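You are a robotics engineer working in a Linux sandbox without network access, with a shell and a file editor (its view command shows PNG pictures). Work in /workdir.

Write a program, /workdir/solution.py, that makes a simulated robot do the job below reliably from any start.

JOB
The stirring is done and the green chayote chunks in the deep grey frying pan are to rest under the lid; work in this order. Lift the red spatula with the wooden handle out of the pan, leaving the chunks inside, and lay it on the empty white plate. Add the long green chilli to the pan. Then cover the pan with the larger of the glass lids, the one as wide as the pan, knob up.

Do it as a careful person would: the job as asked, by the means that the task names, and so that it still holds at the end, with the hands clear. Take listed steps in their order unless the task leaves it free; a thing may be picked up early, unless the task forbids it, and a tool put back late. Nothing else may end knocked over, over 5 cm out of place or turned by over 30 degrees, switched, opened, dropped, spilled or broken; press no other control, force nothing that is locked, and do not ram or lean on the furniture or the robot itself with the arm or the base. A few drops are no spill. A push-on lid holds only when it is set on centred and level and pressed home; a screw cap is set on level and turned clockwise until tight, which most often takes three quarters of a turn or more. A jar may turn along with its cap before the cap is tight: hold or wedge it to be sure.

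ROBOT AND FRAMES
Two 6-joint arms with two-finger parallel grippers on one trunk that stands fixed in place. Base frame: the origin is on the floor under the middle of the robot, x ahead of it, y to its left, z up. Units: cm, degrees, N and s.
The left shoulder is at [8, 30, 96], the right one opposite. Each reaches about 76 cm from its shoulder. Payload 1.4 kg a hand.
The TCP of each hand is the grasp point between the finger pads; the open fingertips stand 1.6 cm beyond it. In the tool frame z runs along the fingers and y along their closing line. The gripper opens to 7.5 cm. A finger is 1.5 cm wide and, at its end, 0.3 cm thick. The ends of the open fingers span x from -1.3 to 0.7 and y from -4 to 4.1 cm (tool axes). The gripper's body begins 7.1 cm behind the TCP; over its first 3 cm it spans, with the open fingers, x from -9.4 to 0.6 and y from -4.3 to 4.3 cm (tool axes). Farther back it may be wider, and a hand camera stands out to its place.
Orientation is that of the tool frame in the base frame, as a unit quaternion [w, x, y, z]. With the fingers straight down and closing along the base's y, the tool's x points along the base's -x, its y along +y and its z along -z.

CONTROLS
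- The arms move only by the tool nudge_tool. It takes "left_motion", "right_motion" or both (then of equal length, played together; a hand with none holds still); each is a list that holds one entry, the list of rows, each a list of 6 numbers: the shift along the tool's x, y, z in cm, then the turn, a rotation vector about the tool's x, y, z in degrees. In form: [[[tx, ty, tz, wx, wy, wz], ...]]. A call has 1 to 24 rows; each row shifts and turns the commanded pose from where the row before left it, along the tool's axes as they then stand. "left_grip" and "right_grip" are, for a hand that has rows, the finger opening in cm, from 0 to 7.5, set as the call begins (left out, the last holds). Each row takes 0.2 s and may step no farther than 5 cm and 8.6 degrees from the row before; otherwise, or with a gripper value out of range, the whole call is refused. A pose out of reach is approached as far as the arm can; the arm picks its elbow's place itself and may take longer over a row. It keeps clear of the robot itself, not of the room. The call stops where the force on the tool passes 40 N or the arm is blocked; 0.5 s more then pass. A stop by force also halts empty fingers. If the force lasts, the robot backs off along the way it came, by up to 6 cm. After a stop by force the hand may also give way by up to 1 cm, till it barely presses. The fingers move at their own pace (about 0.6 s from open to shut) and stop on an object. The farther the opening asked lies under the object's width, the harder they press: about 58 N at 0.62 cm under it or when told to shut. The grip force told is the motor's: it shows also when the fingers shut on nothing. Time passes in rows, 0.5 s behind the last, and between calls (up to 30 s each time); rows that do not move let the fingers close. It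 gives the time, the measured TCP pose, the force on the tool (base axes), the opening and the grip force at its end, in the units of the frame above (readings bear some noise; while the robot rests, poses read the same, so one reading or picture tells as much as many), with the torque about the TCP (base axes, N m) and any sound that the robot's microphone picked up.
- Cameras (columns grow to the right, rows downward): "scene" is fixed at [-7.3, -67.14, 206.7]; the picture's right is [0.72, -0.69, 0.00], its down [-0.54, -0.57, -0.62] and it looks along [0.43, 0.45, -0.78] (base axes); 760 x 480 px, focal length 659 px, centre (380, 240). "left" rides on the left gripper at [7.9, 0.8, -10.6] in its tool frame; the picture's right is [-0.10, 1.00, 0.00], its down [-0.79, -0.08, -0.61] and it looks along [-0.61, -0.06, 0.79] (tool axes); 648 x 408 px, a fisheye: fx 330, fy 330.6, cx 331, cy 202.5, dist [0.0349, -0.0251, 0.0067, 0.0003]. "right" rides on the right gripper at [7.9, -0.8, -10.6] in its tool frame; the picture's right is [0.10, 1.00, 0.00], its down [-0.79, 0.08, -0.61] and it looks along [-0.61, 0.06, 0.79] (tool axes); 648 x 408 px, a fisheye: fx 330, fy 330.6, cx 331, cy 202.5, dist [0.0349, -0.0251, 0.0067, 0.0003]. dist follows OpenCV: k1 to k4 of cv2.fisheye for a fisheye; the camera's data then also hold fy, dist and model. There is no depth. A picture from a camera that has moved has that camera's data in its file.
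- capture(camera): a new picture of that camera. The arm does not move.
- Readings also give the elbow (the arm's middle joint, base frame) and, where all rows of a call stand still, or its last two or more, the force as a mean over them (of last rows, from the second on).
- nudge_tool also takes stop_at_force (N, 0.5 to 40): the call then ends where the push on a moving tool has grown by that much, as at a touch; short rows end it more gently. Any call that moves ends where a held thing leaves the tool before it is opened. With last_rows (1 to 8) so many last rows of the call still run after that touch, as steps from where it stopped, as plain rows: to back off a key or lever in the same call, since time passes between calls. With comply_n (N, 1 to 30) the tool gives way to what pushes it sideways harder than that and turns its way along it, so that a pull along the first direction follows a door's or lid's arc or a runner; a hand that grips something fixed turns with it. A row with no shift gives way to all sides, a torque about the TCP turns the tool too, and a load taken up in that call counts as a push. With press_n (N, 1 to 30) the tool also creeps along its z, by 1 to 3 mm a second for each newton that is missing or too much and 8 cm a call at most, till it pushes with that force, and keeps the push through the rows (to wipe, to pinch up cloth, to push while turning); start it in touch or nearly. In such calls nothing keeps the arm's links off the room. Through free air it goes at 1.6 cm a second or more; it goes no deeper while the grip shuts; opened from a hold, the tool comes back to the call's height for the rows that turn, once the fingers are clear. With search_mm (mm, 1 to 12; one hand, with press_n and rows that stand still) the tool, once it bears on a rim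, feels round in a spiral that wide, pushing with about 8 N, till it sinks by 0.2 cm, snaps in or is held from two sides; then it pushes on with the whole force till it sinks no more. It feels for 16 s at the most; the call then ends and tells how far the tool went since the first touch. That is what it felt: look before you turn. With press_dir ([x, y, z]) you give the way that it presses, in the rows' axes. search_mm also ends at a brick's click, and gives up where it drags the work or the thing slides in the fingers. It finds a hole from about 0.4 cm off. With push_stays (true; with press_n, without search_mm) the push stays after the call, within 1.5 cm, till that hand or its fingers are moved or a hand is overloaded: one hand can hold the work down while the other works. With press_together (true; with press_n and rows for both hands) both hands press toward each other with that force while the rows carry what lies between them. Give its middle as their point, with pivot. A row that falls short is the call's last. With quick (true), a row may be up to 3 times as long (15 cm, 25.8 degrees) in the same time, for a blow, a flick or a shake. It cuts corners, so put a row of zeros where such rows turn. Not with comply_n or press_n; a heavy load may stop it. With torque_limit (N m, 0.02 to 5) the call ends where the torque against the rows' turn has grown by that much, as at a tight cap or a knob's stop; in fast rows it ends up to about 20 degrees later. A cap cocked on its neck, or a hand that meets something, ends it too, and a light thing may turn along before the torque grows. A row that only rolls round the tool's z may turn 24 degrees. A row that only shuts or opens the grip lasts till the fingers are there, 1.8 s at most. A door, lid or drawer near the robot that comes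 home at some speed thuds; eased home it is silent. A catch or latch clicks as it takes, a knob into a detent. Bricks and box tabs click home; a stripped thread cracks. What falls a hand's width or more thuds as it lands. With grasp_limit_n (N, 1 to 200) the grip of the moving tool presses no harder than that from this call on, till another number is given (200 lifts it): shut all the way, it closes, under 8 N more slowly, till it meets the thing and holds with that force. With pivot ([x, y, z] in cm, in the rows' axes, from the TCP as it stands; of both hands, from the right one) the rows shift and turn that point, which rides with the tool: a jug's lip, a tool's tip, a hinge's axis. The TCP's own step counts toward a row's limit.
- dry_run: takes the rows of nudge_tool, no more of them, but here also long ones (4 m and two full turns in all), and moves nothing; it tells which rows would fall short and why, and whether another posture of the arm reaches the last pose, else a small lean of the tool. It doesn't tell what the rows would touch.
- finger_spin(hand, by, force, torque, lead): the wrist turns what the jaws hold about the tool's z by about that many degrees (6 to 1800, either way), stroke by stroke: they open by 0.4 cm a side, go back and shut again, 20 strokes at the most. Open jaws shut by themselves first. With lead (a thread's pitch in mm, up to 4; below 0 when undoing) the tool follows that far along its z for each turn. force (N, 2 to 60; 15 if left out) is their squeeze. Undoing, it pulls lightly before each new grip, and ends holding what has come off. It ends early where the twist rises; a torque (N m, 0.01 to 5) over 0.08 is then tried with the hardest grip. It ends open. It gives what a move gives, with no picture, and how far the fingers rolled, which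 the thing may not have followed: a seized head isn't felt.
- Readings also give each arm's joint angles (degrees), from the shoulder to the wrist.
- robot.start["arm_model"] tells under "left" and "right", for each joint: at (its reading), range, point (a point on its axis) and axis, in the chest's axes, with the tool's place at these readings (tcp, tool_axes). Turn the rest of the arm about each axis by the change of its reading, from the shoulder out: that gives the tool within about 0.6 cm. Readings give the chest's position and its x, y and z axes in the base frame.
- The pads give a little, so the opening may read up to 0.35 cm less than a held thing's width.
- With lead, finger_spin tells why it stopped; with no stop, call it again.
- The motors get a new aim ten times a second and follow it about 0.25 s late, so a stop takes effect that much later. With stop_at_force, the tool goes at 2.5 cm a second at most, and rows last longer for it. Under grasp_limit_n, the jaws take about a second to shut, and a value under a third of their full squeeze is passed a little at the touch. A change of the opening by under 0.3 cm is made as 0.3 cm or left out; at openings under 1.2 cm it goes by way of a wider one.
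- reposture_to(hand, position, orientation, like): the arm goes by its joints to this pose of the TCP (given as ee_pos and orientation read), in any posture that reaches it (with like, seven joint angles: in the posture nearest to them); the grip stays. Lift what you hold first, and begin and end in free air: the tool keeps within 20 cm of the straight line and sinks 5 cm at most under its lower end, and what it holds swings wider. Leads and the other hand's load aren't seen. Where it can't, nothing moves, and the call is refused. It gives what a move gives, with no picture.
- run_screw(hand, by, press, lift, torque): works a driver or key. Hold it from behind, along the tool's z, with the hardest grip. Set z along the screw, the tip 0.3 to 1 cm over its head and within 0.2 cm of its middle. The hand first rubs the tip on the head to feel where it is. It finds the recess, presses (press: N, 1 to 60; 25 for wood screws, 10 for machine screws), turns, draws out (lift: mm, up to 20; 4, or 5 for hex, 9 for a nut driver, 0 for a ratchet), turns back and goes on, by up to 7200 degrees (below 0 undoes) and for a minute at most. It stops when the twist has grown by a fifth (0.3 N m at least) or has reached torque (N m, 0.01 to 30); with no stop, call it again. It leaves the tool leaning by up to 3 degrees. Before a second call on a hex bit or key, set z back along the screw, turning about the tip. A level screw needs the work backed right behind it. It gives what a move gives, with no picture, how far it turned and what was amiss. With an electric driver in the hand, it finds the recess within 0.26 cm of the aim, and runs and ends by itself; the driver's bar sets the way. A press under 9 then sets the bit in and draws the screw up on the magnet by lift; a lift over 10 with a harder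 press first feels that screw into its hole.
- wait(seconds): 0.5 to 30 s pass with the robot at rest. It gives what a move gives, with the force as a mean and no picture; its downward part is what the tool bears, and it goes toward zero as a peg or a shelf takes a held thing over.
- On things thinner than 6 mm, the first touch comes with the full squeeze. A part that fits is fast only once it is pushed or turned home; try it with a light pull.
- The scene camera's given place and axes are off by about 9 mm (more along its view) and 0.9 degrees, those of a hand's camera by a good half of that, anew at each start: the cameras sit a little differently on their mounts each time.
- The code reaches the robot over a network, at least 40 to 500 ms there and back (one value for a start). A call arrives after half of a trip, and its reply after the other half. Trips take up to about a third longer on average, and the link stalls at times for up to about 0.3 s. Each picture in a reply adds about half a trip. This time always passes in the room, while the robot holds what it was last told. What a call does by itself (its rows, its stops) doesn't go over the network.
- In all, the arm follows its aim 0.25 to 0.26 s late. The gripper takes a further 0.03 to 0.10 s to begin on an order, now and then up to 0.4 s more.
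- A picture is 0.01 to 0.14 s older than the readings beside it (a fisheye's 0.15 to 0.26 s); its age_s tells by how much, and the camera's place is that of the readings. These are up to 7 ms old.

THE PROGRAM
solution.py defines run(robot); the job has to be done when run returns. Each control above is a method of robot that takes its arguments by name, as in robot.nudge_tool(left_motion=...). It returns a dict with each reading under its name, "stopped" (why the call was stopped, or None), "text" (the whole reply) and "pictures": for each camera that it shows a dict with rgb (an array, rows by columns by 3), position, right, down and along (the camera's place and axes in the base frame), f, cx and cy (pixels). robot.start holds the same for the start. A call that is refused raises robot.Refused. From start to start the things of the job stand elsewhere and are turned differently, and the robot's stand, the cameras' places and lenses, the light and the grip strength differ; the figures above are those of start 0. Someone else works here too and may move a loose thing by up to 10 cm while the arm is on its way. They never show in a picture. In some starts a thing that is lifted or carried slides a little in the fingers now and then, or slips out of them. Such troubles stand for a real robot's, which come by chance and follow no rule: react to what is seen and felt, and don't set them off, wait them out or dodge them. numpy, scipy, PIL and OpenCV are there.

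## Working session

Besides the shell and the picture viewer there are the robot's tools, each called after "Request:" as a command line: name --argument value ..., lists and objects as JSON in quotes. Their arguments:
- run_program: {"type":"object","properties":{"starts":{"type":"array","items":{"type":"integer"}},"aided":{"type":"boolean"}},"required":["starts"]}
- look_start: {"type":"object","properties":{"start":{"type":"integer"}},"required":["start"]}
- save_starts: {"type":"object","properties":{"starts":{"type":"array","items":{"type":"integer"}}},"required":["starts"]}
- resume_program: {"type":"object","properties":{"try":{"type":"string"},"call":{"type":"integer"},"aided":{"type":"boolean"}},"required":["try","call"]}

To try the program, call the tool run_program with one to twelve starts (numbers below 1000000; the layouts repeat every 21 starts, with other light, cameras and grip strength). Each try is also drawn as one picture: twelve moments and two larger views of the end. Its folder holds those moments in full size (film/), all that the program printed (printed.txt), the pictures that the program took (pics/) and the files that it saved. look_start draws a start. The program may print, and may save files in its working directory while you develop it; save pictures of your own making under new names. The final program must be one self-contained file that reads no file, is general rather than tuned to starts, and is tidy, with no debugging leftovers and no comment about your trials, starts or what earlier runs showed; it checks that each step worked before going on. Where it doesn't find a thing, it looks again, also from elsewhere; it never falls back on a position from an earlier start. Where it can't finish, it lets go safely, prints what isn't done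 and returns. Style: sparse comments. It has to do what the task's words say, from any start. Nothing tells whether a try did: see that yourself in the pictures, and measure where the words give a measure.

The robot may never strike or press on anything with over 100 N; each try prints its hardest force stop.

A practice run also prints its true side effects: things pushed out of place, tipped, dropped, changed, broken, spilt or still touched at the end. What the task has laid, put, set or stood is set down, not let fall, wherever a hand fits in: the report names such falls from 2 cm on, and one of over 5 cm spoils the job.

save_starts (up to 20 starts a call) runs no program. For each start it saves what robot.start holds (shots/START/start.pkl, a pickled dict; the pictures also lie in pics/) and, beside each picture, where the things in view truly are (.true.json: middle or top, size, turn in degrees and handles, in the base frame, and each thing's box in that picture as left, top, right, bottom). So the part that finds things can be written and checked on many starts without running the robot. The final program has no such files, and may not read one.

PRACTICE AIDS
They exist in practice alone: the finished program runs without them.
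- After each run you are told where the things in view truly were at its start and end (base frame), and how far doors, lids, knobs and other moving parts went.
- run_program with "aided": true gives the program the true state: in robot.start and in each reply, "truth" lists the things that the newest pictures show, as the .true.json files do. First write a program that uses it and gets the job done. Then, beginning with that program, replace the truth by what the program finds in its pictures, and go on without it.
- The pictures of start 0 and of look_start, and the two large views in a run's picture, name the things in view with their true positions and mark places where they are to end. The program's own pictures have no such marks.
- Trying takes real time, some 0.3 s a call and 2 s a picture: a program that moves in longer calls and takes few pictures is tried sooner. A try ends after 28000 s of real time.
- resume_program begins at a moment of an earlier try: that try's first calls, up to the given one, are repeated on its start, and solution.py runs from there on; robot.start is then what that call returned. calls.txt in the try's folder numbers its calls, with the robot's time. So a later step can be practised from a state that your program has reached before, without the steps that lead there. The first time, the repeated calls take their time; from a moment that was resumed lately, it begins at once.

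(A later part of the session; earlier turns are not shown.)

```bash
cd /workdir && cat mk.sh && wc -l src/*.py && cat src/c_job.py
```

```text
#!/bin/sh
cd /workdir; cat src/a_core.py src/b_see.py src/c_job.py $1 > solution.py; python -c "import solution"; rm -rf __pycache__
  477 src/a_core.py
   70 src/aided.py
  199 src/b_see.py
  428 src/c_job.py
   19 src/exp.py
   33 src/exp_base.py
   25 src/exp_lid.py
   83 src/z_dev.py
 1334 total


# ---------------------------------------------------------------- the job

# Points on each thing's surface, to keep the hands off it.
SURFACES = {
    "pan": np.vstack([circle(r, z, 90) for r, z in ((12, 1), (13.2, 3), (13.9, 5), (14.2, 6.5), (14.4, PAN_HEIGHT))]
                     + [circle(r, PAN_HEIGHT, 90)[40:51] for r in (15.6, 16.8)]
                     + [np.linspace([15, y, PAN_HEIGHT], [35.5, y, 10.3], 21) for y in (-1.5, 1.5)]),
    "plate": circle(PLATE_RADIUS, PLATE_HEIGHT, 60),
    "lid": np.vstack([circle(r, z, 90) for r, z in ((LID_RADIUS, -5.5), (11, -4.1), (7, -3.1), (KNOB_RADIUS, 0.8))]),
    "spatula": np.vstack([edge[2] for edge in OUTLINES["spatula"]]),
    "chilli": OUTLINES["chilli"][0][2],
}
# Heights over the worktop at which a thing's origin may lie
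HEIGHTS = {"pan": [0], "plate": [0], "lid": KNOB_HEIGHT + np.arange(9), "spatula": range(10), "chilli": range(1, 9)}
# Finger opening to take a thing, and the least and most while it is held
OPENINGS = {"spatula": (3.8, 0.25, 1.9), "chilli": (4.2, 0.7, 2.3), "lid": (OPEN, 3.9, 5.0)}
# Distance, slant and bearing of the views that place a thing; wrist twist and distance of those that calibrate
LOOKS = ((36, 0, 0), (33, 35, -60), (33, 35, 60))
CALIBRATION_LOOKS = ((110, 42), (110, 28), (55, 38), (0, 42), (-55, 30), (-110, 40))
WORK_MIDDLE = np.array([55.0, 0.0])


class Cook:
    def __init__(self, robot):
        self.robot = robot
        self.left, self.right = Arm(robot, "left"), Arm(robot, "right")
        self.worktop = USUAL_WORKTOP
        self.pan_scene = None
        self.places = {}
        self.held = None

    # ---- moving about

    @property
    def floor(self):
        """The height above which a hand clears everything on the worktop."""
        knob = self.places["lid"][2] if "lid" in self.places else self.worktop
        return max(self.worktop + 11.5, knob + 2)

    def above(self, arm, position, axes, rise=0.0):
        return arm.over(position, axes, position[2] + max(rise, self.floor - lowest_point((position, axes))))

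    def withdraw(self, arm):
        position, axes = arm.pose
        lack = self.floor - lowest_point(arm.pose)
        if lack > 0.5:
            clear = self.above(arm, position, axes)
            arm.move(position + [-4, 0, lack] if clear is None else clear, axes, 2.0)

    def park(self, arm):
        if np.abs(arm.joints - PARKED).max() > 5:
            self.withdraw(arm)
            arm.swing(PARKED, self.floor, grip=OPEN)

    def choose(self, arm, name, options):
        """Of (cost, position, axes), the pose that is cheapest once reach and room for the hand are counted."""
        others = cKDTree(np.vstack([placed(SURFACES[n], place) for n, place in self.places.items() if n != name]))
        spheres = hand_spheres(OPENINGS[name][0])
        best, least = None, np.inf
        for cost, position, axes in sorted(options, key=lambda option: option[0]):
            if cost >= least:
                break
            if not (arm.reaches(position, axes) and arm.reaches(position + 2 * UP, axes)):
                continue
            middles = position + spheres[:, :3] @ axes.T
            room = min((others.query(middles)[0] - spheres[:, 3]).min(), middles[0, 2] - spheres[0, 3] - self.worktop)
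            cost += 12 * max(0, 1.5 - room) ** 2
            clear = self.above(arm, position, axes) if cost < least and room > -0.5 else None
            if clear is not None and cost + 0.5 * apart(clear, position) < least:
                best, least = (position, axes), cost + 0.5 * apart(clear, position)
        if best is None:
            raise Mishap(f"no way to reach with the {name}")
        return best

    # ---- looking

    def scene(self):
        return View(self.robot.capture(camera="scene")["pictures"]["scene"])

    def look(self, arm, target, distance, **direction):
        """A list of the view of the target; empty where the arm finds no place to look from."""
        for farther in (0, 8, 16, 24):
            joints = arm.viewpoint(np.asarray(target[:3]), distance + farther, self.floor + 2.5, **direction)
            if joints is not None:
                arm.swing(joints, self.floor + 1, grip=OPEN)
                return [arm.capture()]
        return []

    def look_round(self, arm, target):
        self.withdraw(arm)
        views = []
        for distance, slant, bearing in LOOKS:
            views += self.look(arm, target, distance, slant=slant, bearing=bearing, unlike=views)
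        return views

    def spot(self, name, views, around, span):
        """Note the thing's place if the views show it, and tell whether they do."""
        if not views:
            return False
        place, score = find(name, views, around, span, self.worktop + np.array(HEIGHTS[name]))
        if score >= LEAST_AGREEMENT[name]:
            self.places[name] = place
        return score >= LEAST_AGREEMENT[name]

    def hints(self, arm, name):
        """Where to look for a thing: where it was last seen, where the scene camera shows it, then all about."""
        if name in self.places:
            yield self.places[name][:3]
        yield find(name, [self.scene()], WORK_MIDDLE, 60, [self.worktop + min(HEIGHTS[name])])[0][:3]
        for x, y in ((52, 20), (52, 40), (52, 0), (68, 10), (68, 35)):
            yield np.array([x, y * SIGN[arm.side], self.worktop])

    def locate(self, arm, name):
        """Place the thing from new views, and give these."""
        for hint in self.hints(arm, name):
            for _ in range(2):
                views = self.look_round(arm, hint)
                if not self.spot(name, views, hint, 25):
                    break
                if np.linalg.norm(self.places[name][:3] - hint) < 8:
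                    return views
                hint = self.places[name][:3]
        raise Unfinished(f"the {name} was not found")

    def pan_has_moved(self):
        """Follow the pan if the scene camera shows it elsewhere than before."""
        pan, scene = self.places["pan"], self.scene()
        shift = shift_between(self.pan_scene, scene, pan[:3] + FOOD_HEIGHT * UP, PAN_RADIUS)
        if np.linalg.norm(shift) < 0.4:
            return False
        pan[:2] += shift
        self.pan_scene = scene
        return True

    def plate_has_moved(self):
        """Follow the plate if the right hand's camera shows it elsewhere than before."""
        plate, view = self.places["plate"], self.right.capture()
        return not shown_at("plate", view, plate) and self.spot("plate", [view], plate, 13)

    def survey(self):
        """Calibrate the arms on the food in the pan, and note where the things are."""
        for arm in (self.left, self.right):
            position, axes = arm.pose
            if position[2] < self.worktop + 10:
                arm.move(at_height(position, self.worktop + 11), axes, 4.0)
            arm.swing(PARKED, self.floor)
        views = []
        for _ in range(3):
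            self.pan_scene = self.scene()
            area = np.arange(25.0, 85), np.arange(-60.0, 60), [self.worktop + FOOD_HEIGHT]
            food = colour_peaks([self.pan_scene] + views, {"food": 1, "red": 1, "wood": -0.5}, 7, *area)[0]
            views = []
            for arm in (self.left, self.right):
                for twist, distance in CALIBRATION_LOOKS:
                    views += self.look(arm, food + 2 * UP, distance, twist=twist)
                views += self.look(arm, [WORK_MIDDLE[0], 30 * SIGN[arm.side], self.worktop], 42)
                self.park(arm)
            agreed = calibrate([self.left, self.right], views)
            self.places["pan"], score = find("pan", views, food, 12, USUAL_WORKTOP + np.arange(-6, 7))
            if agreed and score >= LEAST_AGREEMENT["pan"] and not self.pan_has_moved():
                break
        else:
            raise Unfinished("the pan was not found")
        pan = self.places["pan"]
        self.worktop = pan[2]
        for name, span in (("plate", 60), ("lid", 60), ("chilli", 50), ("spatula", 25)):
            heights = HEIGHTS[name][:1] if name == "lid" else HEIGHTS[name]
            place, score = find(name, views, pan, span, self.worktop + np.array(heights))
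            if score >= LEAST_AGREEMENT[name]:
                self.places[name] = place

    # ---- picking up and setting down

    def reach_for(self, arm, name, options):
        """Bring the open fingers round the thing, following it if it is moved meanwhile. Gives the pose."""
        confirmed = False
        for _ in range(4):
            place = self.places[name]
            position, axes = self.choose(arm, name, options())
            arm.swing(arm.joints_for(self.above(arm, position, axes), axes), self.floor, grip=OPENINGS[name][0])
            if confirmed or shown_at(name, arm.capture(), place):
                arm.move(position + 1.5 * UP - 2 * axes[:, 2], axes)
                if confirmed or shown_at(name, arm.capture(), place):
                    break
            self.locate(arm, name)
            confirmed = apart(self.places[name], place) < 0.8
        else:
            raise Mishap(f"the {name} does not stay where it was seen")
        if arm.settle(position, axes) > 1.2:
            raise Mishap(f"the fingers did not get to the {name}")
        return position, axes

    def take(self, arm, name, force):
        arm.grip(0, force)
        self.held = arm, name, arm.pose
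        if not self.holds():
            self.let_go()
            raise Mishap(f"the fingers missed the {name}")

    def holds(self):
        arm, name, _ = self.held
        return OPENINGS[name][1] < arm.gap < OPENINGS[name][2]

    def carry(self, position, axes, tolerance=1.0, speed=2.0):
        arm, name, _ = self.held
        if position is None:
            raise Mishap(f"the {name} cannot be lifted clear")
        miss = arm.settle(position, axes, tolerance, speed)
        if arm.gap < 0.25:
            raise Mishap(f"the {name} slipped out")
        if miss > tolerance + 1.2:
            raise Mishap(f"the {name} is caught on something")

    def lower(self, position, axes, heights=(1.5, 0.7, 0), speed=1.0):
        """Go down in stages, each making up for the drift of the one before."""
        for height in heights:
            self.held[0].move(position + height * UP, axes, speed)

    def let_go(self):
        arm, name, _ = self.held
        arm.re_aim(arm.joints)
        self.held = None
        arm.grip(min(arm.gap + 2.2, OPEN), rows=5)

    def recover(self):
        """After a mishap: put back what is still in the hand, and get both hands clear."""
        if self.held:
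            arm, name, (position, axes) = self.held
            if arm.gap < 0.25:
                self.places[name][:3] = at_height(arm.pose[0], self.worktop + max(HEIGHTS[name]))
            else:
                if apart(arm.pose[0], position) > 3:
                    self.withdraw(arm)
                    arm.move(at_height(position, arm.pose[0][2]), axes, 2.0)
                self.lower(position, axes)
            self.let_go()
        for arm in (self.left, self.right):
            self.park(arm)

    # ---- the spatula

    def spatula_grasps(self):
        place = self.places["spatula"]
        for along, turn, lean, roll in itertools.product((0.3, 2.5), (0, 180), range(0, 51, 3), range(-45, 46, 3)):
            axes = attitude(place[3] + turn, lean, roll)
            position = self.off_worktop(placed([[along, 0, -0.1]], place)[0], axes, "spatula")
            yield abs(roll) + 0.1 * abs(lean - 25) + 4 * along, position, axes

    def off_worktop(self, position, axes, name):
        return position + UP * max(0, self.worktop - lowest_point((position, axes), OPENINGS[name][0]))

    def spatula_rests(self, grasp, on_edge, views):
        """Ways to lay the spatula across the plate, with its handle over bare worktop."""
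        plate = self.places["plate"]
        frame = (placed(np.eye(3), self.places["spatula"]) - self.places["spatula"][:3]).T
        in_hand = frame.T @ grasp
        skew = np.degrees(np.arctan2(in_hand[1, 2], -in_hand[2, 2]))
        roll = 40 * np.sign(skew) - skew if on_edge else -skew / 2
        position = plate[:3] + (PLATE_HEIGHT + (1.3 if on_edge else 0.5)) * UP
        overhang = grid(np.arange(PLATE_RADIUS + 2, HANDLE_END + 2.5, 0.4), np.arange(-2.4, 2.5, 0.4), [1.5])[:, :, 0]
        for yaw in range(-180, 180, 10):
            crowded = clutter(views, plate[:3] + overhang @ rotation([0, 0, yaw]).T)
            for pitch in (0, -8, 8):
                axes = rotation([0, 0, yaw]) @ rotation([0, pitch, 0]) @ rotation([roll, 0, 0]) @ in_hand
                yield 200 * max(0, crowded - 0.1) ** 2 + abs(pitch) + 0.05 * abs(yaw + 30), position, axes

    def move_spatula(self):
        arm = self.right
        plate_views = self.locate(arm, "plate")
        self.locate(arm, "spatula")
        position, grasp = self.reach_for(arm, "spatula", self.spatula_grasps)
        # Fingers that meet the flat handle askew would turn it on its edge if they pressed hard.
        self.take(arm, "spatula", 25 if abs(grasp[2, 1]) < 0.3 else 7)
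        self.carry(position + 2 * UP, grasp, 1.5, 1.0)
        self.carry(self.above(arm, position, grasp, 8), grasp, speed=1.5)
        height = arm.pose[0][2]
        for _ in range(3):
            position, axes = self.choose(arm, "spatula", self.spatula_rests(grasp, arm.gap < 0.82, plate_views))
            self.carry(arm.over(position, axes, height), axes, 1.5)
            self.carry(arm.over(position, axes, position[2] + 5), axes)
            if not self.plate_has_moved():
                break
        self.lower(position, axes)
        self.let_go()
        self.places["spatula"][:3] = position

    def spatula_on_plate(self):
        views = self.locate(self.right, "spatula")
        if apart(self.places["spatula"], self.places["plate"]) > 20:
            return False
        if not self.spot("plate", views, self.places["plate"], 13):
            self.locate(self.right, "plate")
        spatula, plate = self.places["spatula"], self.places["plate"]
        return apart(spatula, plate) < 5 and apart(placed([[3, 0, 0]], spatula)[0], plate) < 7

    # ---- the chilli

    def chilli_grasps(self):
        place = self.places["chilli"]
        for along, turn, lean, roll in itertools.product((0, -2, 2), (0, 180), range(0, 51, 5), range(-40, 41, 4)):
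            axes = attitude(place[3] + turn, lean, roll)
            position = self.off_worktop(placed([[along, 0, 0]], place)[0], axes, "chilli")
            yield abs(roll) + 0.3 * abs(lean - 25) + 4 * abs(along), position, axes

    def chilli_rests(self, grasp):
        """Ways to lay the chilli on the food, clear of the pan's wall."""
        pan, chilli = self.places["pan"], self.places["chilli"]
        ends = (placed([[-7, 0, 0], [0, 0, 0], [5.3, 0, 0]], chilli) - grasp[0]) @ grasp[1]
        outward = yaw_of(pan[:3] - shoulder("right"))
        for short, turn, lean, roll in itertools.product((0, 2, 4, 6, 7.5), range(-60, 61, 15), range(10, 56, 5),
                                                         range(-30, 31, 10)):
            axes = attitude(outward + turn, lean, roll)
            points = pan[:3] - short * heading(outward) + (FOOD_HEIGHT + CHILLI_RADIUS) * UP + (ends - ends[1]) @ axes.T
            if apart(points, pan).max() < PAN_RADIUS - 3:
                cost = 4 * abs(points[0, 2] - points[2, 2]) + 0.3 * abs(roll) + 0.03 * abs(turn) + 0.5 * short
                yield cost, points[1] - axes @ ends[1], axes

    def move_chilli(self):
        arm = self.right
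        self.locate(arm, "chilli")
        self.reach_for(arm, "chilli", self.chilli_grasps)
        self.take(arm, "chilli", 12)
        grasp = arm.pose
        self.carry(self.above(arm, *grasp), grasp[1], speed=1.5)
        for _ in range(3):
            position, axes = self.choose(arm, "chilli", self.chilli_rests(grasp))
            self.carry(self.above(arm, position, axes), axes)
            if not self.pan_has_moved():
                break
        self.lower(position, axes)
        self.let_go()
        self.places["chilli"][:3] = position

    def chilli_in_pan(self):
        self.locate(self.right, "chilli")
        self.park(self.right)
        self.pan_has_moved()
        chilli, pan = self.places["chilli"], self.places["pan"]
        return apart(placed([[-6, 0, 0], [4, 0, 0]], chilli), pan).max() < PAN_RADIUS

    # ---- the lid

    def knob_grasp(self, lid, lean, turn=0):
        """The pose that has the knob well within the finger pads, for a lid at that place."""
        axes = tipping(lid) @ attitude(yaw_of(lid[:3] - shoulder("left")) + turn, lean)
        return placed([-2.3 * UP], lid)[0] - axes @ FINGER_CORNER, axes

    @property
    def lid_seat(self):
        return np.r_[self.places["pan"][:3] + (LID_SEAT + KNOB_HEIGHT) * UP, 0, 0]

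    def lid_grasps(self):
        for lean, turn in itertools.product(range(30, 67, 2), range(-45, 46, 15)):
            seat, axes = self.knob_grasp(self.lid_seat, lean)
            if self.left.reaches(seat + LID_CLEARANCE * UP, axes):
                yield lean + 0.2 * abs(turn), *self.knob_grasp(self.places["lid"], lean, turn)

    def move_lid(self):
        arm = self.left
        self.locate(arm, "lid")
        position, grasp = self.reach_for(arm, "lid", self.lid_grasps)
        lid = self.places["lid"]
        axes = tipping(lid).T @ grasp
        lean = np.degrees(np.arccos(-axes[2, 2]))
        # A lid that sits a little askew in the pan tips so that its edge is farther off than its knob.
        askew = at_height(lid - self.lid_seat, 0)
        beyond = -0.4 * askew if np.linalg.norm(askew) < 2 and not lid[4] else np.zeros(3)
        self.take(arm, "lid", 200)
        arm.take_weight(LID_WEIGHT)
        height = self.knob_grasp(self.lid_seat, lean)[0][2] + LID_CLEARANCE
        self.carry(position + 2 * UP, grasp, 1.5, 0.8)
        self.carry(arm.over(position, axes, height), axes, 0.7, 1.2)
        for _ in range(3):
            position, axes = self.knob_grasp(self.lid_seat, lean)
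            self.carry(arm.over(position + beyond, axes, height), axes)
            if not self.pan_has_moved():
                break
        self.lower(position + beyond, axes, (2.6, 1.9, 1.3, 0.8, 0), 0.25)
        self.let_go()
        self.places["lid"] = self.lid_seat

    def lid_on_pan(self):
        self.locate(self.left, "lid")
        self.park(self.left)
        self.pan_has_moved()
        lid, seat = self.places["lid"], self.lid_seat
        return apart(lid, seat) < 1 and abs(lid[2] - seat[2]) < 1.3 and not lid[4]

    # ---- all together

    def attempt(self, action, check):
        reason = "it did not end up where it should"
        for _ in range(8):
            try:
                action()
                if check():
                    return
            except (Mishap, self.robot.Refused) as mishap:
                reason = str(mishap)
                print("Trying again:", reason)
                self.get_clear()
        raise Unfinished(reason)

    def get_clear(self):
        for _ in range(4):
            try:
                return self.recover()
            except (Mishap, self.robot.Refused) as mishap:
                print("While getting clear:", mishap)


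def run(robot):
    cook = Cook(robot)
    steps = [("find the pan", cook.survey, lambda: True),
             ("lay the spatula on the plate", cook.move_spatula, cook.spatula_on_plate),
             ("add the chilli to the pan", cook.move_chilli, cook.chilli_in_pan),
             ("cover the pan with the large lid", cook.move_lid, cook.lid_on_pan)]
    try:
        while steps:
            cook.attempt(*steps[0][1:])
            steps.pop(0)
        print("The spatula is on the plate, the chilli is in the pan and the lid is on.")
    except Unfinished as reason:
        print(f"Not done: {'; '.join(step[0] for step in steps)} ({reason}).")
    finally:
        cook.get_clear()
```

```bash
cd /workdir && cat src/a_core.py
```

```text
"""Spatula onto the plate, chilli into the pan, large lid onto the pan. Units: cm, degrees, N."""
import itertools

import cv2
import numpy as np
from scipy.optimize import least_squares
from scipy.spatial import cKDTree
from scipy.spatial.transform import Rotation

UP = np.array([0.0, 0.0, 1.0])

# The robot
SIGN = {"left": 1, "right": -1}
UPPER_ARM, FOREARM, WRIST_LINK, ELBOW_ZERO = 26.4, 25.22, 7.39, 13.75
WRIST_TO_TCP = np.array([4.38, 0.0, 16.65])
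JOINT_MIN = np.array([-148, -88, 26, -88, 2, -118])
JOINT_MAX = np.array([173, 118, 175, 88, 178, 118])
AIM_MIN = JOINT_MIN - [0, 0, 7, 0, 0, 0]
PARKED = np.array([-8.0, -25, 82, 80, 90, 0])
REACH_NEAREST, REACH_ACROSS = 25, 16
GIVE = np.array([0, 0.0035, 0.0060, 0.033, 0, 0])  # degrees for each N cm
OPEN = 7.5
FINGER_CORNER = np.array([0.7, 0.0, 1.6])
SEEN_TIPS, SEEN_TIP_SPREAD = np.array([0.68, 0.0, 1.28]), 7.7
OFFSET_MEAN = np.array([0, 0.4, 0, 0.5, 0, 0, 0, 0, 0, 0, 0, 0])
OFFSET_SPREAD = np.array([0.3, 0.3, 0.3, 3, 1.5, 3, 0.3, 0.3, 0.3, 0.2, 0.2, 0.2])

# The things; heights are above the thing's foot
USUAL_WORKTOP = 90.0
PAN_RADIUS, PAN_WALL, PAN_HEIGHT, FOOD_HEIGHT = 14.4, 0.4, 7.8, 4.0
LID_RADIUS, LID_SEAT, LID_CLEARANCE, LID_WEIGHT = 14.3, 7.5, 3.5, 10.0
KNOB_RADIUS, KNOB_HEIGHT = 2.25, 6.5
PLATE_RADIUS, PLATE_HEIGHT = 9.95, 1.9
BLADE_TIP, BLADE_MIDDLE, HANDLE_END = -12.6, -8.2, 18.6
CHILLI_RADIUS = 0.95
# Hue, spread of hue, least chroma
COLOURS = {"red": (2, 17, 50), "wood": (32, 13, 50), "food": (60, 16, 30), "green": (115, 30, 18)}


class Unfinished(Exception):
    """A step of the job could not be done."""


class Mishap(Exception):
    """Something went wrong that another attempt may put right."""


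# ---------------------------------------------------------------- geometry

def unit(v):
    v = np.asarray(v, float)
    return v / np.maximum(np.linalg.norm(v, axis=-1, keepdims=True), 1e-9)


def cross(a, b):
    return np.array([a[1] * b[2] - a[2] * b[1], a[2] * b[0] - a[0] * b[2], a[0] * b[1] - a[1] * b[0]])


def rotation(vector):
    return cv2.Rodrigues(np.radians(np.asarray(vector, float)))[0]


def rotation_vector(matrix):
    return Rotation.from_matrix(matrix).as_rotvec(degrees=True)


def heading(yaw):
    return np.array([np.cos(np.radians(yaw)), np.sin(np.radians(yaw)), 0.0])


def yaw_of(v):
    return np.degrees(np.arctan2(v[1], v[0]))


def apart(a, b):
    """Distance as seen from above."""
    return np.linalg.norm(np.asarray(a)[..., :2] - np.asarray(b)[..., :2], axis=-1)


def at_height(point, z):
    return np.array([point[0], point[1], z])


def attitude(yaw, lean, roll=0.0):
    """Tool axes with the fingers leaning from straight down toward yaw, then rolled about that heading."""
    return rotation([0, 0, yaw]) @ rotation([roll, 0, 0]) @ rotation([0, -lean, 0]) @ np.diag([-1.0, 1, -1])


def between(a, b, share):
    return a[0] + share * (b[0] - a[0]), a[1] @ rotation(share * rotation_vector(a[1].T @ b[1]))


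def shoulder(side):
    return np.array([6.0, 30.0 * SIGN[side], 96.0])


def forward(side, q):
    sign = SIGN[side]
    out = heading(-sign * q[0])
    normal = cross(UP, out)
    upper, fore, link = (out * np.sin(a) + UP * np.cos(a)
                         for a in np.radians([q[1], q[1] + q[2] - ELBOW_ZERO, q[1] + q[2] + q[3]]))
    wrist = shoulder(side) + 2 * out + UPPER_ARM * upper + FOREARM * fore + WRIST_LINK * link
    swing = np.radians(sign * (q[4] - 90))
    z = link * np.cos(swing) + normal * np.sin(swing)
    x = rotation(-sign * q[5] * z) @ cross(normal, link)
    axes = np.column_stack([x, cross(z, x), z])
    return wrist + axes @ WRIST_TO_TCP, axes


def inverse(side, position, axes):
    sign = SIGN[side]
    wrist = position - axes @ WRIST_TO_TCP - shoulder(side)
    out = heading(yaw_of(wrist))
    normal = cross(UP, out)
    x, z = axes[:, 0], axes[:, 2]
    link = unit(z - normal * (z @ normal))
    span = wrist - WRIST_LINK * link - 2 * out
    bend = np.arccos(np.clip((span @ span - UPPER_ARM ** 2 - FOREARM ** 2) / (2 * UPPER_ARM * FOREARM), -1, 1))
    lift = np.arctan2(span @ out, span[2]) - np.arctan2(FOREARM * np.sin(bend), UPPER_ARM + FOREARM * np.cos(bend))
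    pitch = np.arctan2(link @ out, link[2]) % (2 * np.pi) - lift - bend
    level = cross(normal, link)
    roll = np.arctan2(cross(level, x) @ z, level @ x)
    angles = np.degrees([0, lift, bend, pitch, sign * np.arcsin(z @ normal), -sign * roll])
    return angles + [-sign * yaw_of(wrist), 0, ELBOW_ZERO, -ELBOW_ZERO, 90, 0]


def joint_margin(q):
    return min((q - JOINT_MIN).min(), (JOINT_MAX - q).min())


def hand_spheres(gap):
    """Spheres (x, y, z, radius; tool frame) that cover the fingers, the gripper and its camera."""
    spheres = [[8.6, 0, -11.6, 2.0], [4, 0, -13, 1.2], [-4.4, 0, -13, 4.0], [-4.4, 0, -18, 4.0]]
    for s in (-1, 1):
        spheres += [[x, s * (gap / 2 + 0.15), 1.4, 0.2] for x in (-1.0, 0.5)]
        spheres += [[x, s * (gap / 2 + 0.6), -2.0, 0.6] for x in (-2.8, -0.5)]
        spheres += [[x, s * (gap / 2 + 1.0), -5.5, 1.0] for x in (-5.5, -1.5)]
        spheres += [[x, s * 3.3, -8.1, 1.0] for x in (-8.4, -5.7, -3.0, -0.4)]
    return np.array(spheres)


def lowest_point(pose, gap=OPEN):
    spheres = hand_spheres(gap)
    return (pose[0][2] + spheres[:, :3] @ pose[1][2] - spheres[:, 3]).min()


# ---------------------------------------------------------------- cameras

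class View:
    """A picture with its lens and the best known place of its camera."""

    def __init__(self, picture, arm=None):
        self.rgb = np.ascontiguousarray(picture["rgb"], np.uint8)
        self.grey = cv2.cvtColor(self.rgb, cv2.COLOR_RGB2GRAY)
        self.eye = np.array(picture["position"], float)
        self.axes = Rotation.from_matrix(np.column_stack([picture[k] for k in ("right", "down", "along")])).as_matrix()
        self.focal = np.array([picture["f"], picture.get("fy", picture["f"])], float)
        self.centre = np.array([picture["cx"], picture["cy"]], float)
        self.fisheye = np.r_[np.asarray(picture["dist"])[::-1], 1] if picture.get("model") == "fisheye" else None
        self.free = np.full(self.grey.shape, 255, np.uint8)
        self.cues = {}
        self.arm = arm
        if arm:
            tool = self.axes @ arm.mount_axes.T
            self.joints = inverse(arm.side, self.eye - tool @ arm.mount, tool)
            self.gap = arm.gap
            self.relocate()

    def relocate(self):
        self.eye, self.axes = self.arm.camera_at(self.joints)
        position, axes = self.arm.pose_at(self.joints)
        half = self.gap / 2
        finger = np.array([[0.9, half - 0.2, 1.6], [0.9, half + 0.5, 1.6], [-1.3, half - 0.2, 1.6],
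                           [-1.3, half + 4.2, -6.0], [-2.0, half + 3.0, -8.5], [-7.0, half - 0.2, -7.1]])
        body = np.array([[x, y, z] for x, z in ((-0.6, -6.0), (0.6, -10.5)) for y in (-5.5, 0, 5.5)])
        self.free[:] = 255
        self.cues = {}
        for part in (finger, finger * [1, -1, 1], body):
            outline = cv2.convexHull(self.project(position + part @ axes.T).astype(np.int32))
            cv2.fillConvexPoly(self.free, outline, 0)

    def project(self, points):
        local = (np.asarray(points, float) - self.eye) @ self.axes
        if self.fisheye is None:
            return local[..., :2] / np.maximum(local[..., 2:], 1e-3) * self.focal + self.centre
        angle = np.arctan2(np.hypot(local[..., 0], local[..., 1]), local[..., 2])
        radius = angle * np.polyval(self.fisheye, np.minimum(angle, 1.5) ** 2)
        return unit(local[..., :2]) * radius[..., None] * self.focal + self.centre

    def local_rays(self, pixels):
        flat = (np.asarray(pixels, float) - self.centre) / self.focal
        if self.fisheye is None:
            return unit(np.concatenate([flat, np.ones_like(flat[..., :1])], -1))
        angle = radius = np.linalg.norm(flat, axis=-1, keepdims=True)
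        for _ in range(6):
            angle = radius / np.polyval(self.fisheye, angle ** 2)
        return np.concatenate([unit(flat) * np.sin(angle), np.cos(angle)], -1)

    def rays(self, pixels):
        return self.local_rays(pixels) @ self.axes.T

    def cue(self, name):
        """For each pixel its light, tint or whiteness (logarithms), or how well it has one of the COLOURS (0 to 1)."""
        if name not in self.cues:
            rgb = cv2.GaussianBlur(self.rgb.astype(np.float32), (0, 0), 0.8)
            if name == "light":
                image = np.log(rgb.mean(axis=2) + 20)
            elif name == "tint":
                image = np.log(rgb + 20)
            elif name == "white":
                image = np.log(rgb.mean(axis=2) + 20)
                image = np.maximum(image, np.quantile(image, 0.9) - 0.25)
                image[cv2.dilate(np.ptp(rgb, axis=2), np.ones((7, 7))) > 60] = np.nan
            else:
                hue, saturation, value = cv2.split(cv2.cvtColor(white_balanced(rgb), cv2.COLOR_RGB2HSV))
                middle, spread, chroma = COLOURS[name]
                off = np.abs((hue - middle + 180) % 360 - 180) / spread
                image = np.clip(2.5 - 2 * off, 0, 1) * np.clip(1.5 * saturation * value / chroma - 1, 0, 1)
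            image[self.free == 0] = np.nan
            self.cues[name] = image.astype(np.float32)
        return self.cues[name]

    def sample(self, cue, points):
        """The cue at a 2-D array of points in the room; NaN outside the picture and behind the fingers."""
        pixels = np.clip(self.project(points), -1e4, 1e4).astype(np.float32)
        return cv2.remap(self.cue(cue), pixels, None, cv2.INTER_LINEAR, borderValue=[np.nan] * 3)


def white_balanced(rgb):
    pixels = rgb[::4, ::4].reshape(-1, 3)
    low, high = pixels.min(axis=1), pixels.max(axis=1)
    greys = pixels[(low > 90) & (high < 248) & (low > 0.7 * high)]
    return rgb / np.median(greys / greys.mean(axis=1, keepdims=True), axis=0) if len(greys) > 100 else rgb


def find_fingertips(greys):
    """Pixels of the open fingertips: the two peaks of what stays dark in all of a hand's pictures."""
    gripper = np.s_[220:, 150:500]
    bright = np.max([cv2.GaussianBlur(g, (0, 0), 0.7) / (np.quantile(g[gripper], 0.2) + 40) for g in greys], axis=0)
    low, high = np.quantile(bright[gripper], 0.2), np.median(bright[100:220, 180:480])
    for share in (0.4, 0.3, 0.5, 0.2, 0.6):
        dark = cv2.morphologyEx((bright < low + share * (high - low)).astype(np.uint8), cv2.MORPH_OPEN, np.ones((3, 3)))
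        labels = cv2.connectedComponents(dark)[1]
        rows, columns = np.nonzero(dark & (np.bincount(labels.ravel())[labels] > 5000))
        middle = columns.mean()
        tips = []
        for side in (columns < middle, columns > middle):
            top = rows[side].min()
            tip, below = (columns[side & (rows >= top + down) & (rows < top + down + 4)] for down in (0, 18))
            if np.ptp(tip) < 12 and 8 < np.ptp(below) < 30 and abs(tip.mean() - below.mean()) < 12:
                tips.append([tip.mean(), top - 0.5])
        if len(tips) == 2:
            return np.array(tips)
    return None


def match_features(views):
    """For each pair of views that overlap: their indices and the rays to the spots that both show."""
    sift = cv2.SIFT_create(1200, contrastThreshold=0.02)
    features = {}
    for i, view in enumerate(views):
        spots, looks = sift.detectAndCompute(view.grey, cv2.erode(view.free, np.ones((25, 25))))
        if len(spots) > 20:
            rays = view.local_rays(np.array([s.pt for s in spots]) - 0.25)
            features[i] = rays, np.sqrt(looks / looks.sum(axis=1, keepdims=True))
    pairs = []
    for i, j in itertools.combinations(features, 2):
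        cost = 1 - features[i][1] @ features[j][1].T
        best, two = cost.argmin(axis=1), np.partition(cost, 1, axis=1)[:, :2]
        good = (two[:, 0] < 0.6 * two[:, 1]) & (cost.argmin(axis=0)[best] == np.arange(len(best)))
        a, b = features[i][0][good], features[j][0][best[good]]
        if len(a) < 15 or np.linalg.norm(views[i].eye - views[j].eye) < 3:
            continue
        fits = cv2.findEssentialMat(a[:, :2] / a[:, 2:], b[:, :2] / b[:, 2:], np.eye(3), cv2.RANSAC, 0.999, 0.006)[1]
        if fits is not None and fits.sum() >= 12:
            pairs.append((i, j, a[fits[:, 0] > 0], b[fits[:, 0] > 0]))
    return pairs


def calibrate(arms, views):
    """Fit the arms' offsets so that the hand pictures agree. Tells whether they do, for each arm."""
    for arm in arms:
        arm.fit_mount([v for v in views if v.arm is arm])
    pairs = match_features(views)

    def misses():
        cameras = [v.arm.camera_at(v.joints) for v in views]
        for i, j, a, b in pairs:
            base = unit(cameras[j][0] - cameras[i][0])
            a, b = a @ cameras[i][1].T, b @ cameras[j][1].T
            scale = np.sqrt(2.01 - (a @ base) ** 2 - (b @ base) ** 2)
            yield np.cross(a, b) @ base / scale * views[i].focal[0]

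    def residuals(x, tolerance):
        for arm, part in zip(arms, x.reshape(len(arms), -1)):
            arm.set_offsets(OFFSET_MEAN + OFFSET_SPREAD * part)
        softened = [np.sign(e) * tolerance * np.sqrt(np.log1p((e / tolerance) ** 2) * 12 / (len(e) + 20))
                    for e in misses()]
        return np.concatenate(softened + [x])

    x = np.zeros(len(arms) * len(OFFSET_MEAN))
    for tolerance in (15, 4, 1.2):
        x = least_squares(residuals, x, args=(tolerance,), max_nfev=12).x
    residuals(x, 1)
    for view in views:
        view.relocate()
    agreeing = [pair for pair, e in zip(pairs, misses()) if np.median(np.abs(e)) < 1.5]
    return all(sum(arm in (views[i].arm, views[j].arm) for i, j, _, _ in agreeing) >= 4 for arm in arms)


# ---------------------------------------------------------------- arms

class Arm:
    """One arm. Poses are (position, axes) of the true TCP: the readings corrected by the fitted offsets."""

    def __init__(self, robot, side):
        self.robot, self.side = robot, side
        self.read(robot.start)
        self.home = self.aim = self.joints
        self.sag = np.zeros(6)
        self.first_view = View(robot.start["pictures"][side])
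        axes = np.array(robot.start["arm_model"][side]["tool_axes"]).T
        self.mount = axes.T @ (self.first_view.eye - self.reading[0])
        self.mount_axes = Rotation.from_matrix(axes.T @ self.first_view.axes).as_matrix()
        self.camera_to_tips = SEEN_TIPS - self.mount
        self.set_offsets(OFFSET_MEAN)

    def read(self, reply):
        w, x, y, z = reply[self.side + "_orientation"]
        self.reading = np.array(reply[self.side + "_ee_pos"], float), Rotation.from_quat([x, y, z, w]).as_matrix()
        self.joints = inverse(self.side, *self.reading)
        self.gap = reply[self.side + "_finger_gap"]
        self.force = np.array(reply[self.side + "_contact_force"], float)

    def fit_mount(self, views):
        tips = find_fingertips([v.grey for v in [self.first_view] + views])
        if tips is None:
            return
        rays = self.first_view.local_rays(tips) @ self.mount_axes.T
        depths = np.linalg.lstsq(np.column_stack([-rays[0], rays[1]]), [0, SEEN_TIP_SPREAD, 0], rcond=None)[0]
        points = rays * depths[:, None]
        level = np.linalg.norm(points[1] - points[0] - [0, SEEN_TIP_SPREAD, 0]) < 0.35
        if level and np.linalg.norm(self.mount + points.mean(axis=0) - SEEN_TIPS) < 2.2:
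            self.camera_to_tips = points.mean(axis=0)

    def set_offsets(self, offsets):
        self.joint_offsets, self.mount_turn = offsets[:6], rotation(offsets[6:9])
        self.shift = forward(self.side, self.home)[0] - forward(self.side, self.home + offsets[:6])[0] + offsets[9:]

    def pose_at(self, joints):
        position, axes = forward(self.side, joints + self.joint_offsets)
        return position + self.shift, axes

    def camera_at(self, joints):
        position, axes = self.pose_at(joints)
        return (position + axes @ (SEEN_TIPS - self.mount_turn @ self.camera_to_tips),
                axes @ self.mount_turn @ self.mount_axes)

    def joints_for(self, position, axes):
        return inverse(self.side, position - self.shift, axes) - self.joint_offsets

    def reaches(self, position, axes):
        return joint_margin(self.joints_for(position, axes)) >= 3

    def over(self, position, axes, z, leeway=10):
        """The point at height z over position, drawn toward the robot as far as the reach needs."""
        points = (at_height(position, z) - [back, 0, 0] for back in np.arange(0, leeway + 0.1, 0.5))
        return next((point for point in points if self.reaches(point, axes)), None)

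    @property
    def pose(self):
        return self.pose_at(self.joints)

    def follow(self, path, grip=None, rest=0, **options):
        """Run through the postures of path, one a row."""
        aims = [self.aim] + [np.clip(q - self.sag, AIM_MIN, JOINT_MAX) for q in path]
        poses = [forward(self.side, q) for q in aims + aims[-1:] * rest]
        rows = [np.r_[a[1].T @ (b[0] - a[0]), rotation_vector(a[1].T @ b[1])].tolist()
                for a, b in zip(poses, poses[1:])]
        if grip is not None:
            options[self.side + "_grip"] = float(grip)
        for first in range(0, len(rows), 24):
            reply = self.robot.nudge_tool(**{self.side + "_motion": [rows[first:first + 24]]}, **options)
            self.read(reply)
            if reply["stopped"] or "out of reach" in reply["text"]:
                self.aim, self.sag = self.joints, np.zeros(6)
                raise Mishap(reply["stopped"] or f"the {self.side} arm fell short")
        # The next move makes up for what load and friction have left over.
        self.aim = aims[-1]
        self.sag = 0.4 * self.sag + 0.6 * (self.joints - self.aim)

    def eased(self, posture, speed):
        """Postures along posture(0..1) that start and end gently and move at most speed cm a row."""
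        fine = [forward(self.side, posture(s)) for s in np.linspace(0, 1, 17)]
        steps = max(max(np.linalg.norm(b[0] - a[0]), np.linalg.norm(rotation_vector(a[1].T @ b[1])) / 1.9)
                    for a, b in zip(fine, fine[1:])) * 16 / speed
        pace = np.ones(1) if steps < 0.4 else np.r_[0.4, np.ones(int(np.ceil(max(steps - 0.8, 0)))), 0.4]
        return [posture(s) for s in np.cumsum(pace) / pace.sum()]

    def swing(self, joints, floor, **options):
        """Go by the joints, in an arch high enough to keep the hand above floor."""
        start = self.aim + self.sag
        floor = min(floor, lowest_point(self.pose_at(start)), lowest_point(self.pose_at(joints))) - 0.3

        def posture(share):
            return start + share * (joints - start) - [0, arch * np.sin(np.pi * share), 0, 0, 0, 0]

        for arch in range(0, 40, 3):
            if all(lowest_point(self.pose_at(posture(s))) > floor for s in np.linspace(0, 1, 15)):
                break
        self.follow(self.eased(posture, 4.0), **options)

    def move(self, position, axes, speed=2.5, **options):
        start, goal = self.pose_at(self.aim + self.sag), (np.asarray(position, float), axes)

        def posture(share):
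            return np.clip(self.joints_for(*between(start, goal, share)), AIM_MIN, JOINT_MAX)

        self.follow(self.eased(posture, speed), **options)

    def settle(self, position, axes, tolerance=0.25, speed=1.2):
        """Move and correct. Gives the distance that is left."""
        for _ in range(4):
            self.move(position, axes, speed)
            miss = np.linalg.norm(self.pose[0] - position)
            if miss < tolerance:
                break
        return miss

    def re_aim(self, aim):
        """Change what the arm bears, not where it is."""
        start, posture, self.sag = self.aim, self.joints, np.zeros(6)
        self.follow(self.eased(lambda s: start + s * (aim - start), 0.8))
        self.sag = posture - self.aim

    def take_weight(self, newtons):
        height = forward(self.side, self.joints)[0][2]
        levers = np.degrees([height - forward(self.side, self.joints + turn)[0][2] for turn in np.eye(6)])
        self.re_aim(self.joints - newtons * levers * GIVE)

    def grip(self, opening, force=200, rows=7):
        self.follow([], grip=opening, rest=rows, grasp_limit_n=force)

    def capture(self):
        # Pictures lag behind the readings, so the arm first comes to rest.
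        self.read(self.robot.wait(seconds=0.5))
        return View(self.robot.capture(camera=self.side)["pictures"][self.side], self)

    def viewpoint(self, target, distance, floor, twist=None, bearing=0.0, slant=0.0, unlike=()):
        """The posture that shows the target from near the wanted direction, but not as the views unlike do."""
        eye = SEEN_TIPS - self.camera_to_tips
        sight = unit([0, 0, 7] - eye)
        across = unit(cross(sight, [0, 1, 0]))
        frame = np.column_stack([sight, across, cross(sight, across)])
        outward = yaw_of(target - shoulder(self.side))
        # The hand keeps off the trunk, the other arm and any wall beside the target.
        hand, outermost = np.array([np.zeros(3), eye, -WRIST_TO_TCP]), np.clip(SIGN[self.side] * target[1], 30, 40) + 8
        best, least = None, np.inf
        for tilt, side in itertools.product(range(5, 80, 5), range(-60, 61, 20)):
            cost = abs(tilt - slant) + 0.1 * abs(side - bearing)
            if cost >= least:
                continue
            gaze = rotation([0, 0, outward + side]) @ rotation([0, 90 - tilt, 0])
            if any(unit(target - view.eye) @ gaze[:, 0] > np.cos(np.radians(22)) for view in unlike):
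                continue
            for spin in range(0, 360, 10):
                axes = gaze @ rotation([spin, 0, 0]) @ frame.T
                position = target - distance * gaze[:, 0] - axes @ eye
                sideways = SIGN[self.side] * (position[1] + hand @ axes[1])
                if position[0] < REACH_NEAREST or sideways.min() < -REACH_ACROSS or sideways.max() > outermost:
                    continue
                q = self.joints_for(position, axes)
                total = cost + (0.03 * np.abs(q - self.joints).sum() if twist is None else 0.5 * abs(q[5] - twist))
                if total < least and joint_margin(q) > 3 and lowest_point((position, axes)) > floor:
                    best, least = q, total
        return best
```

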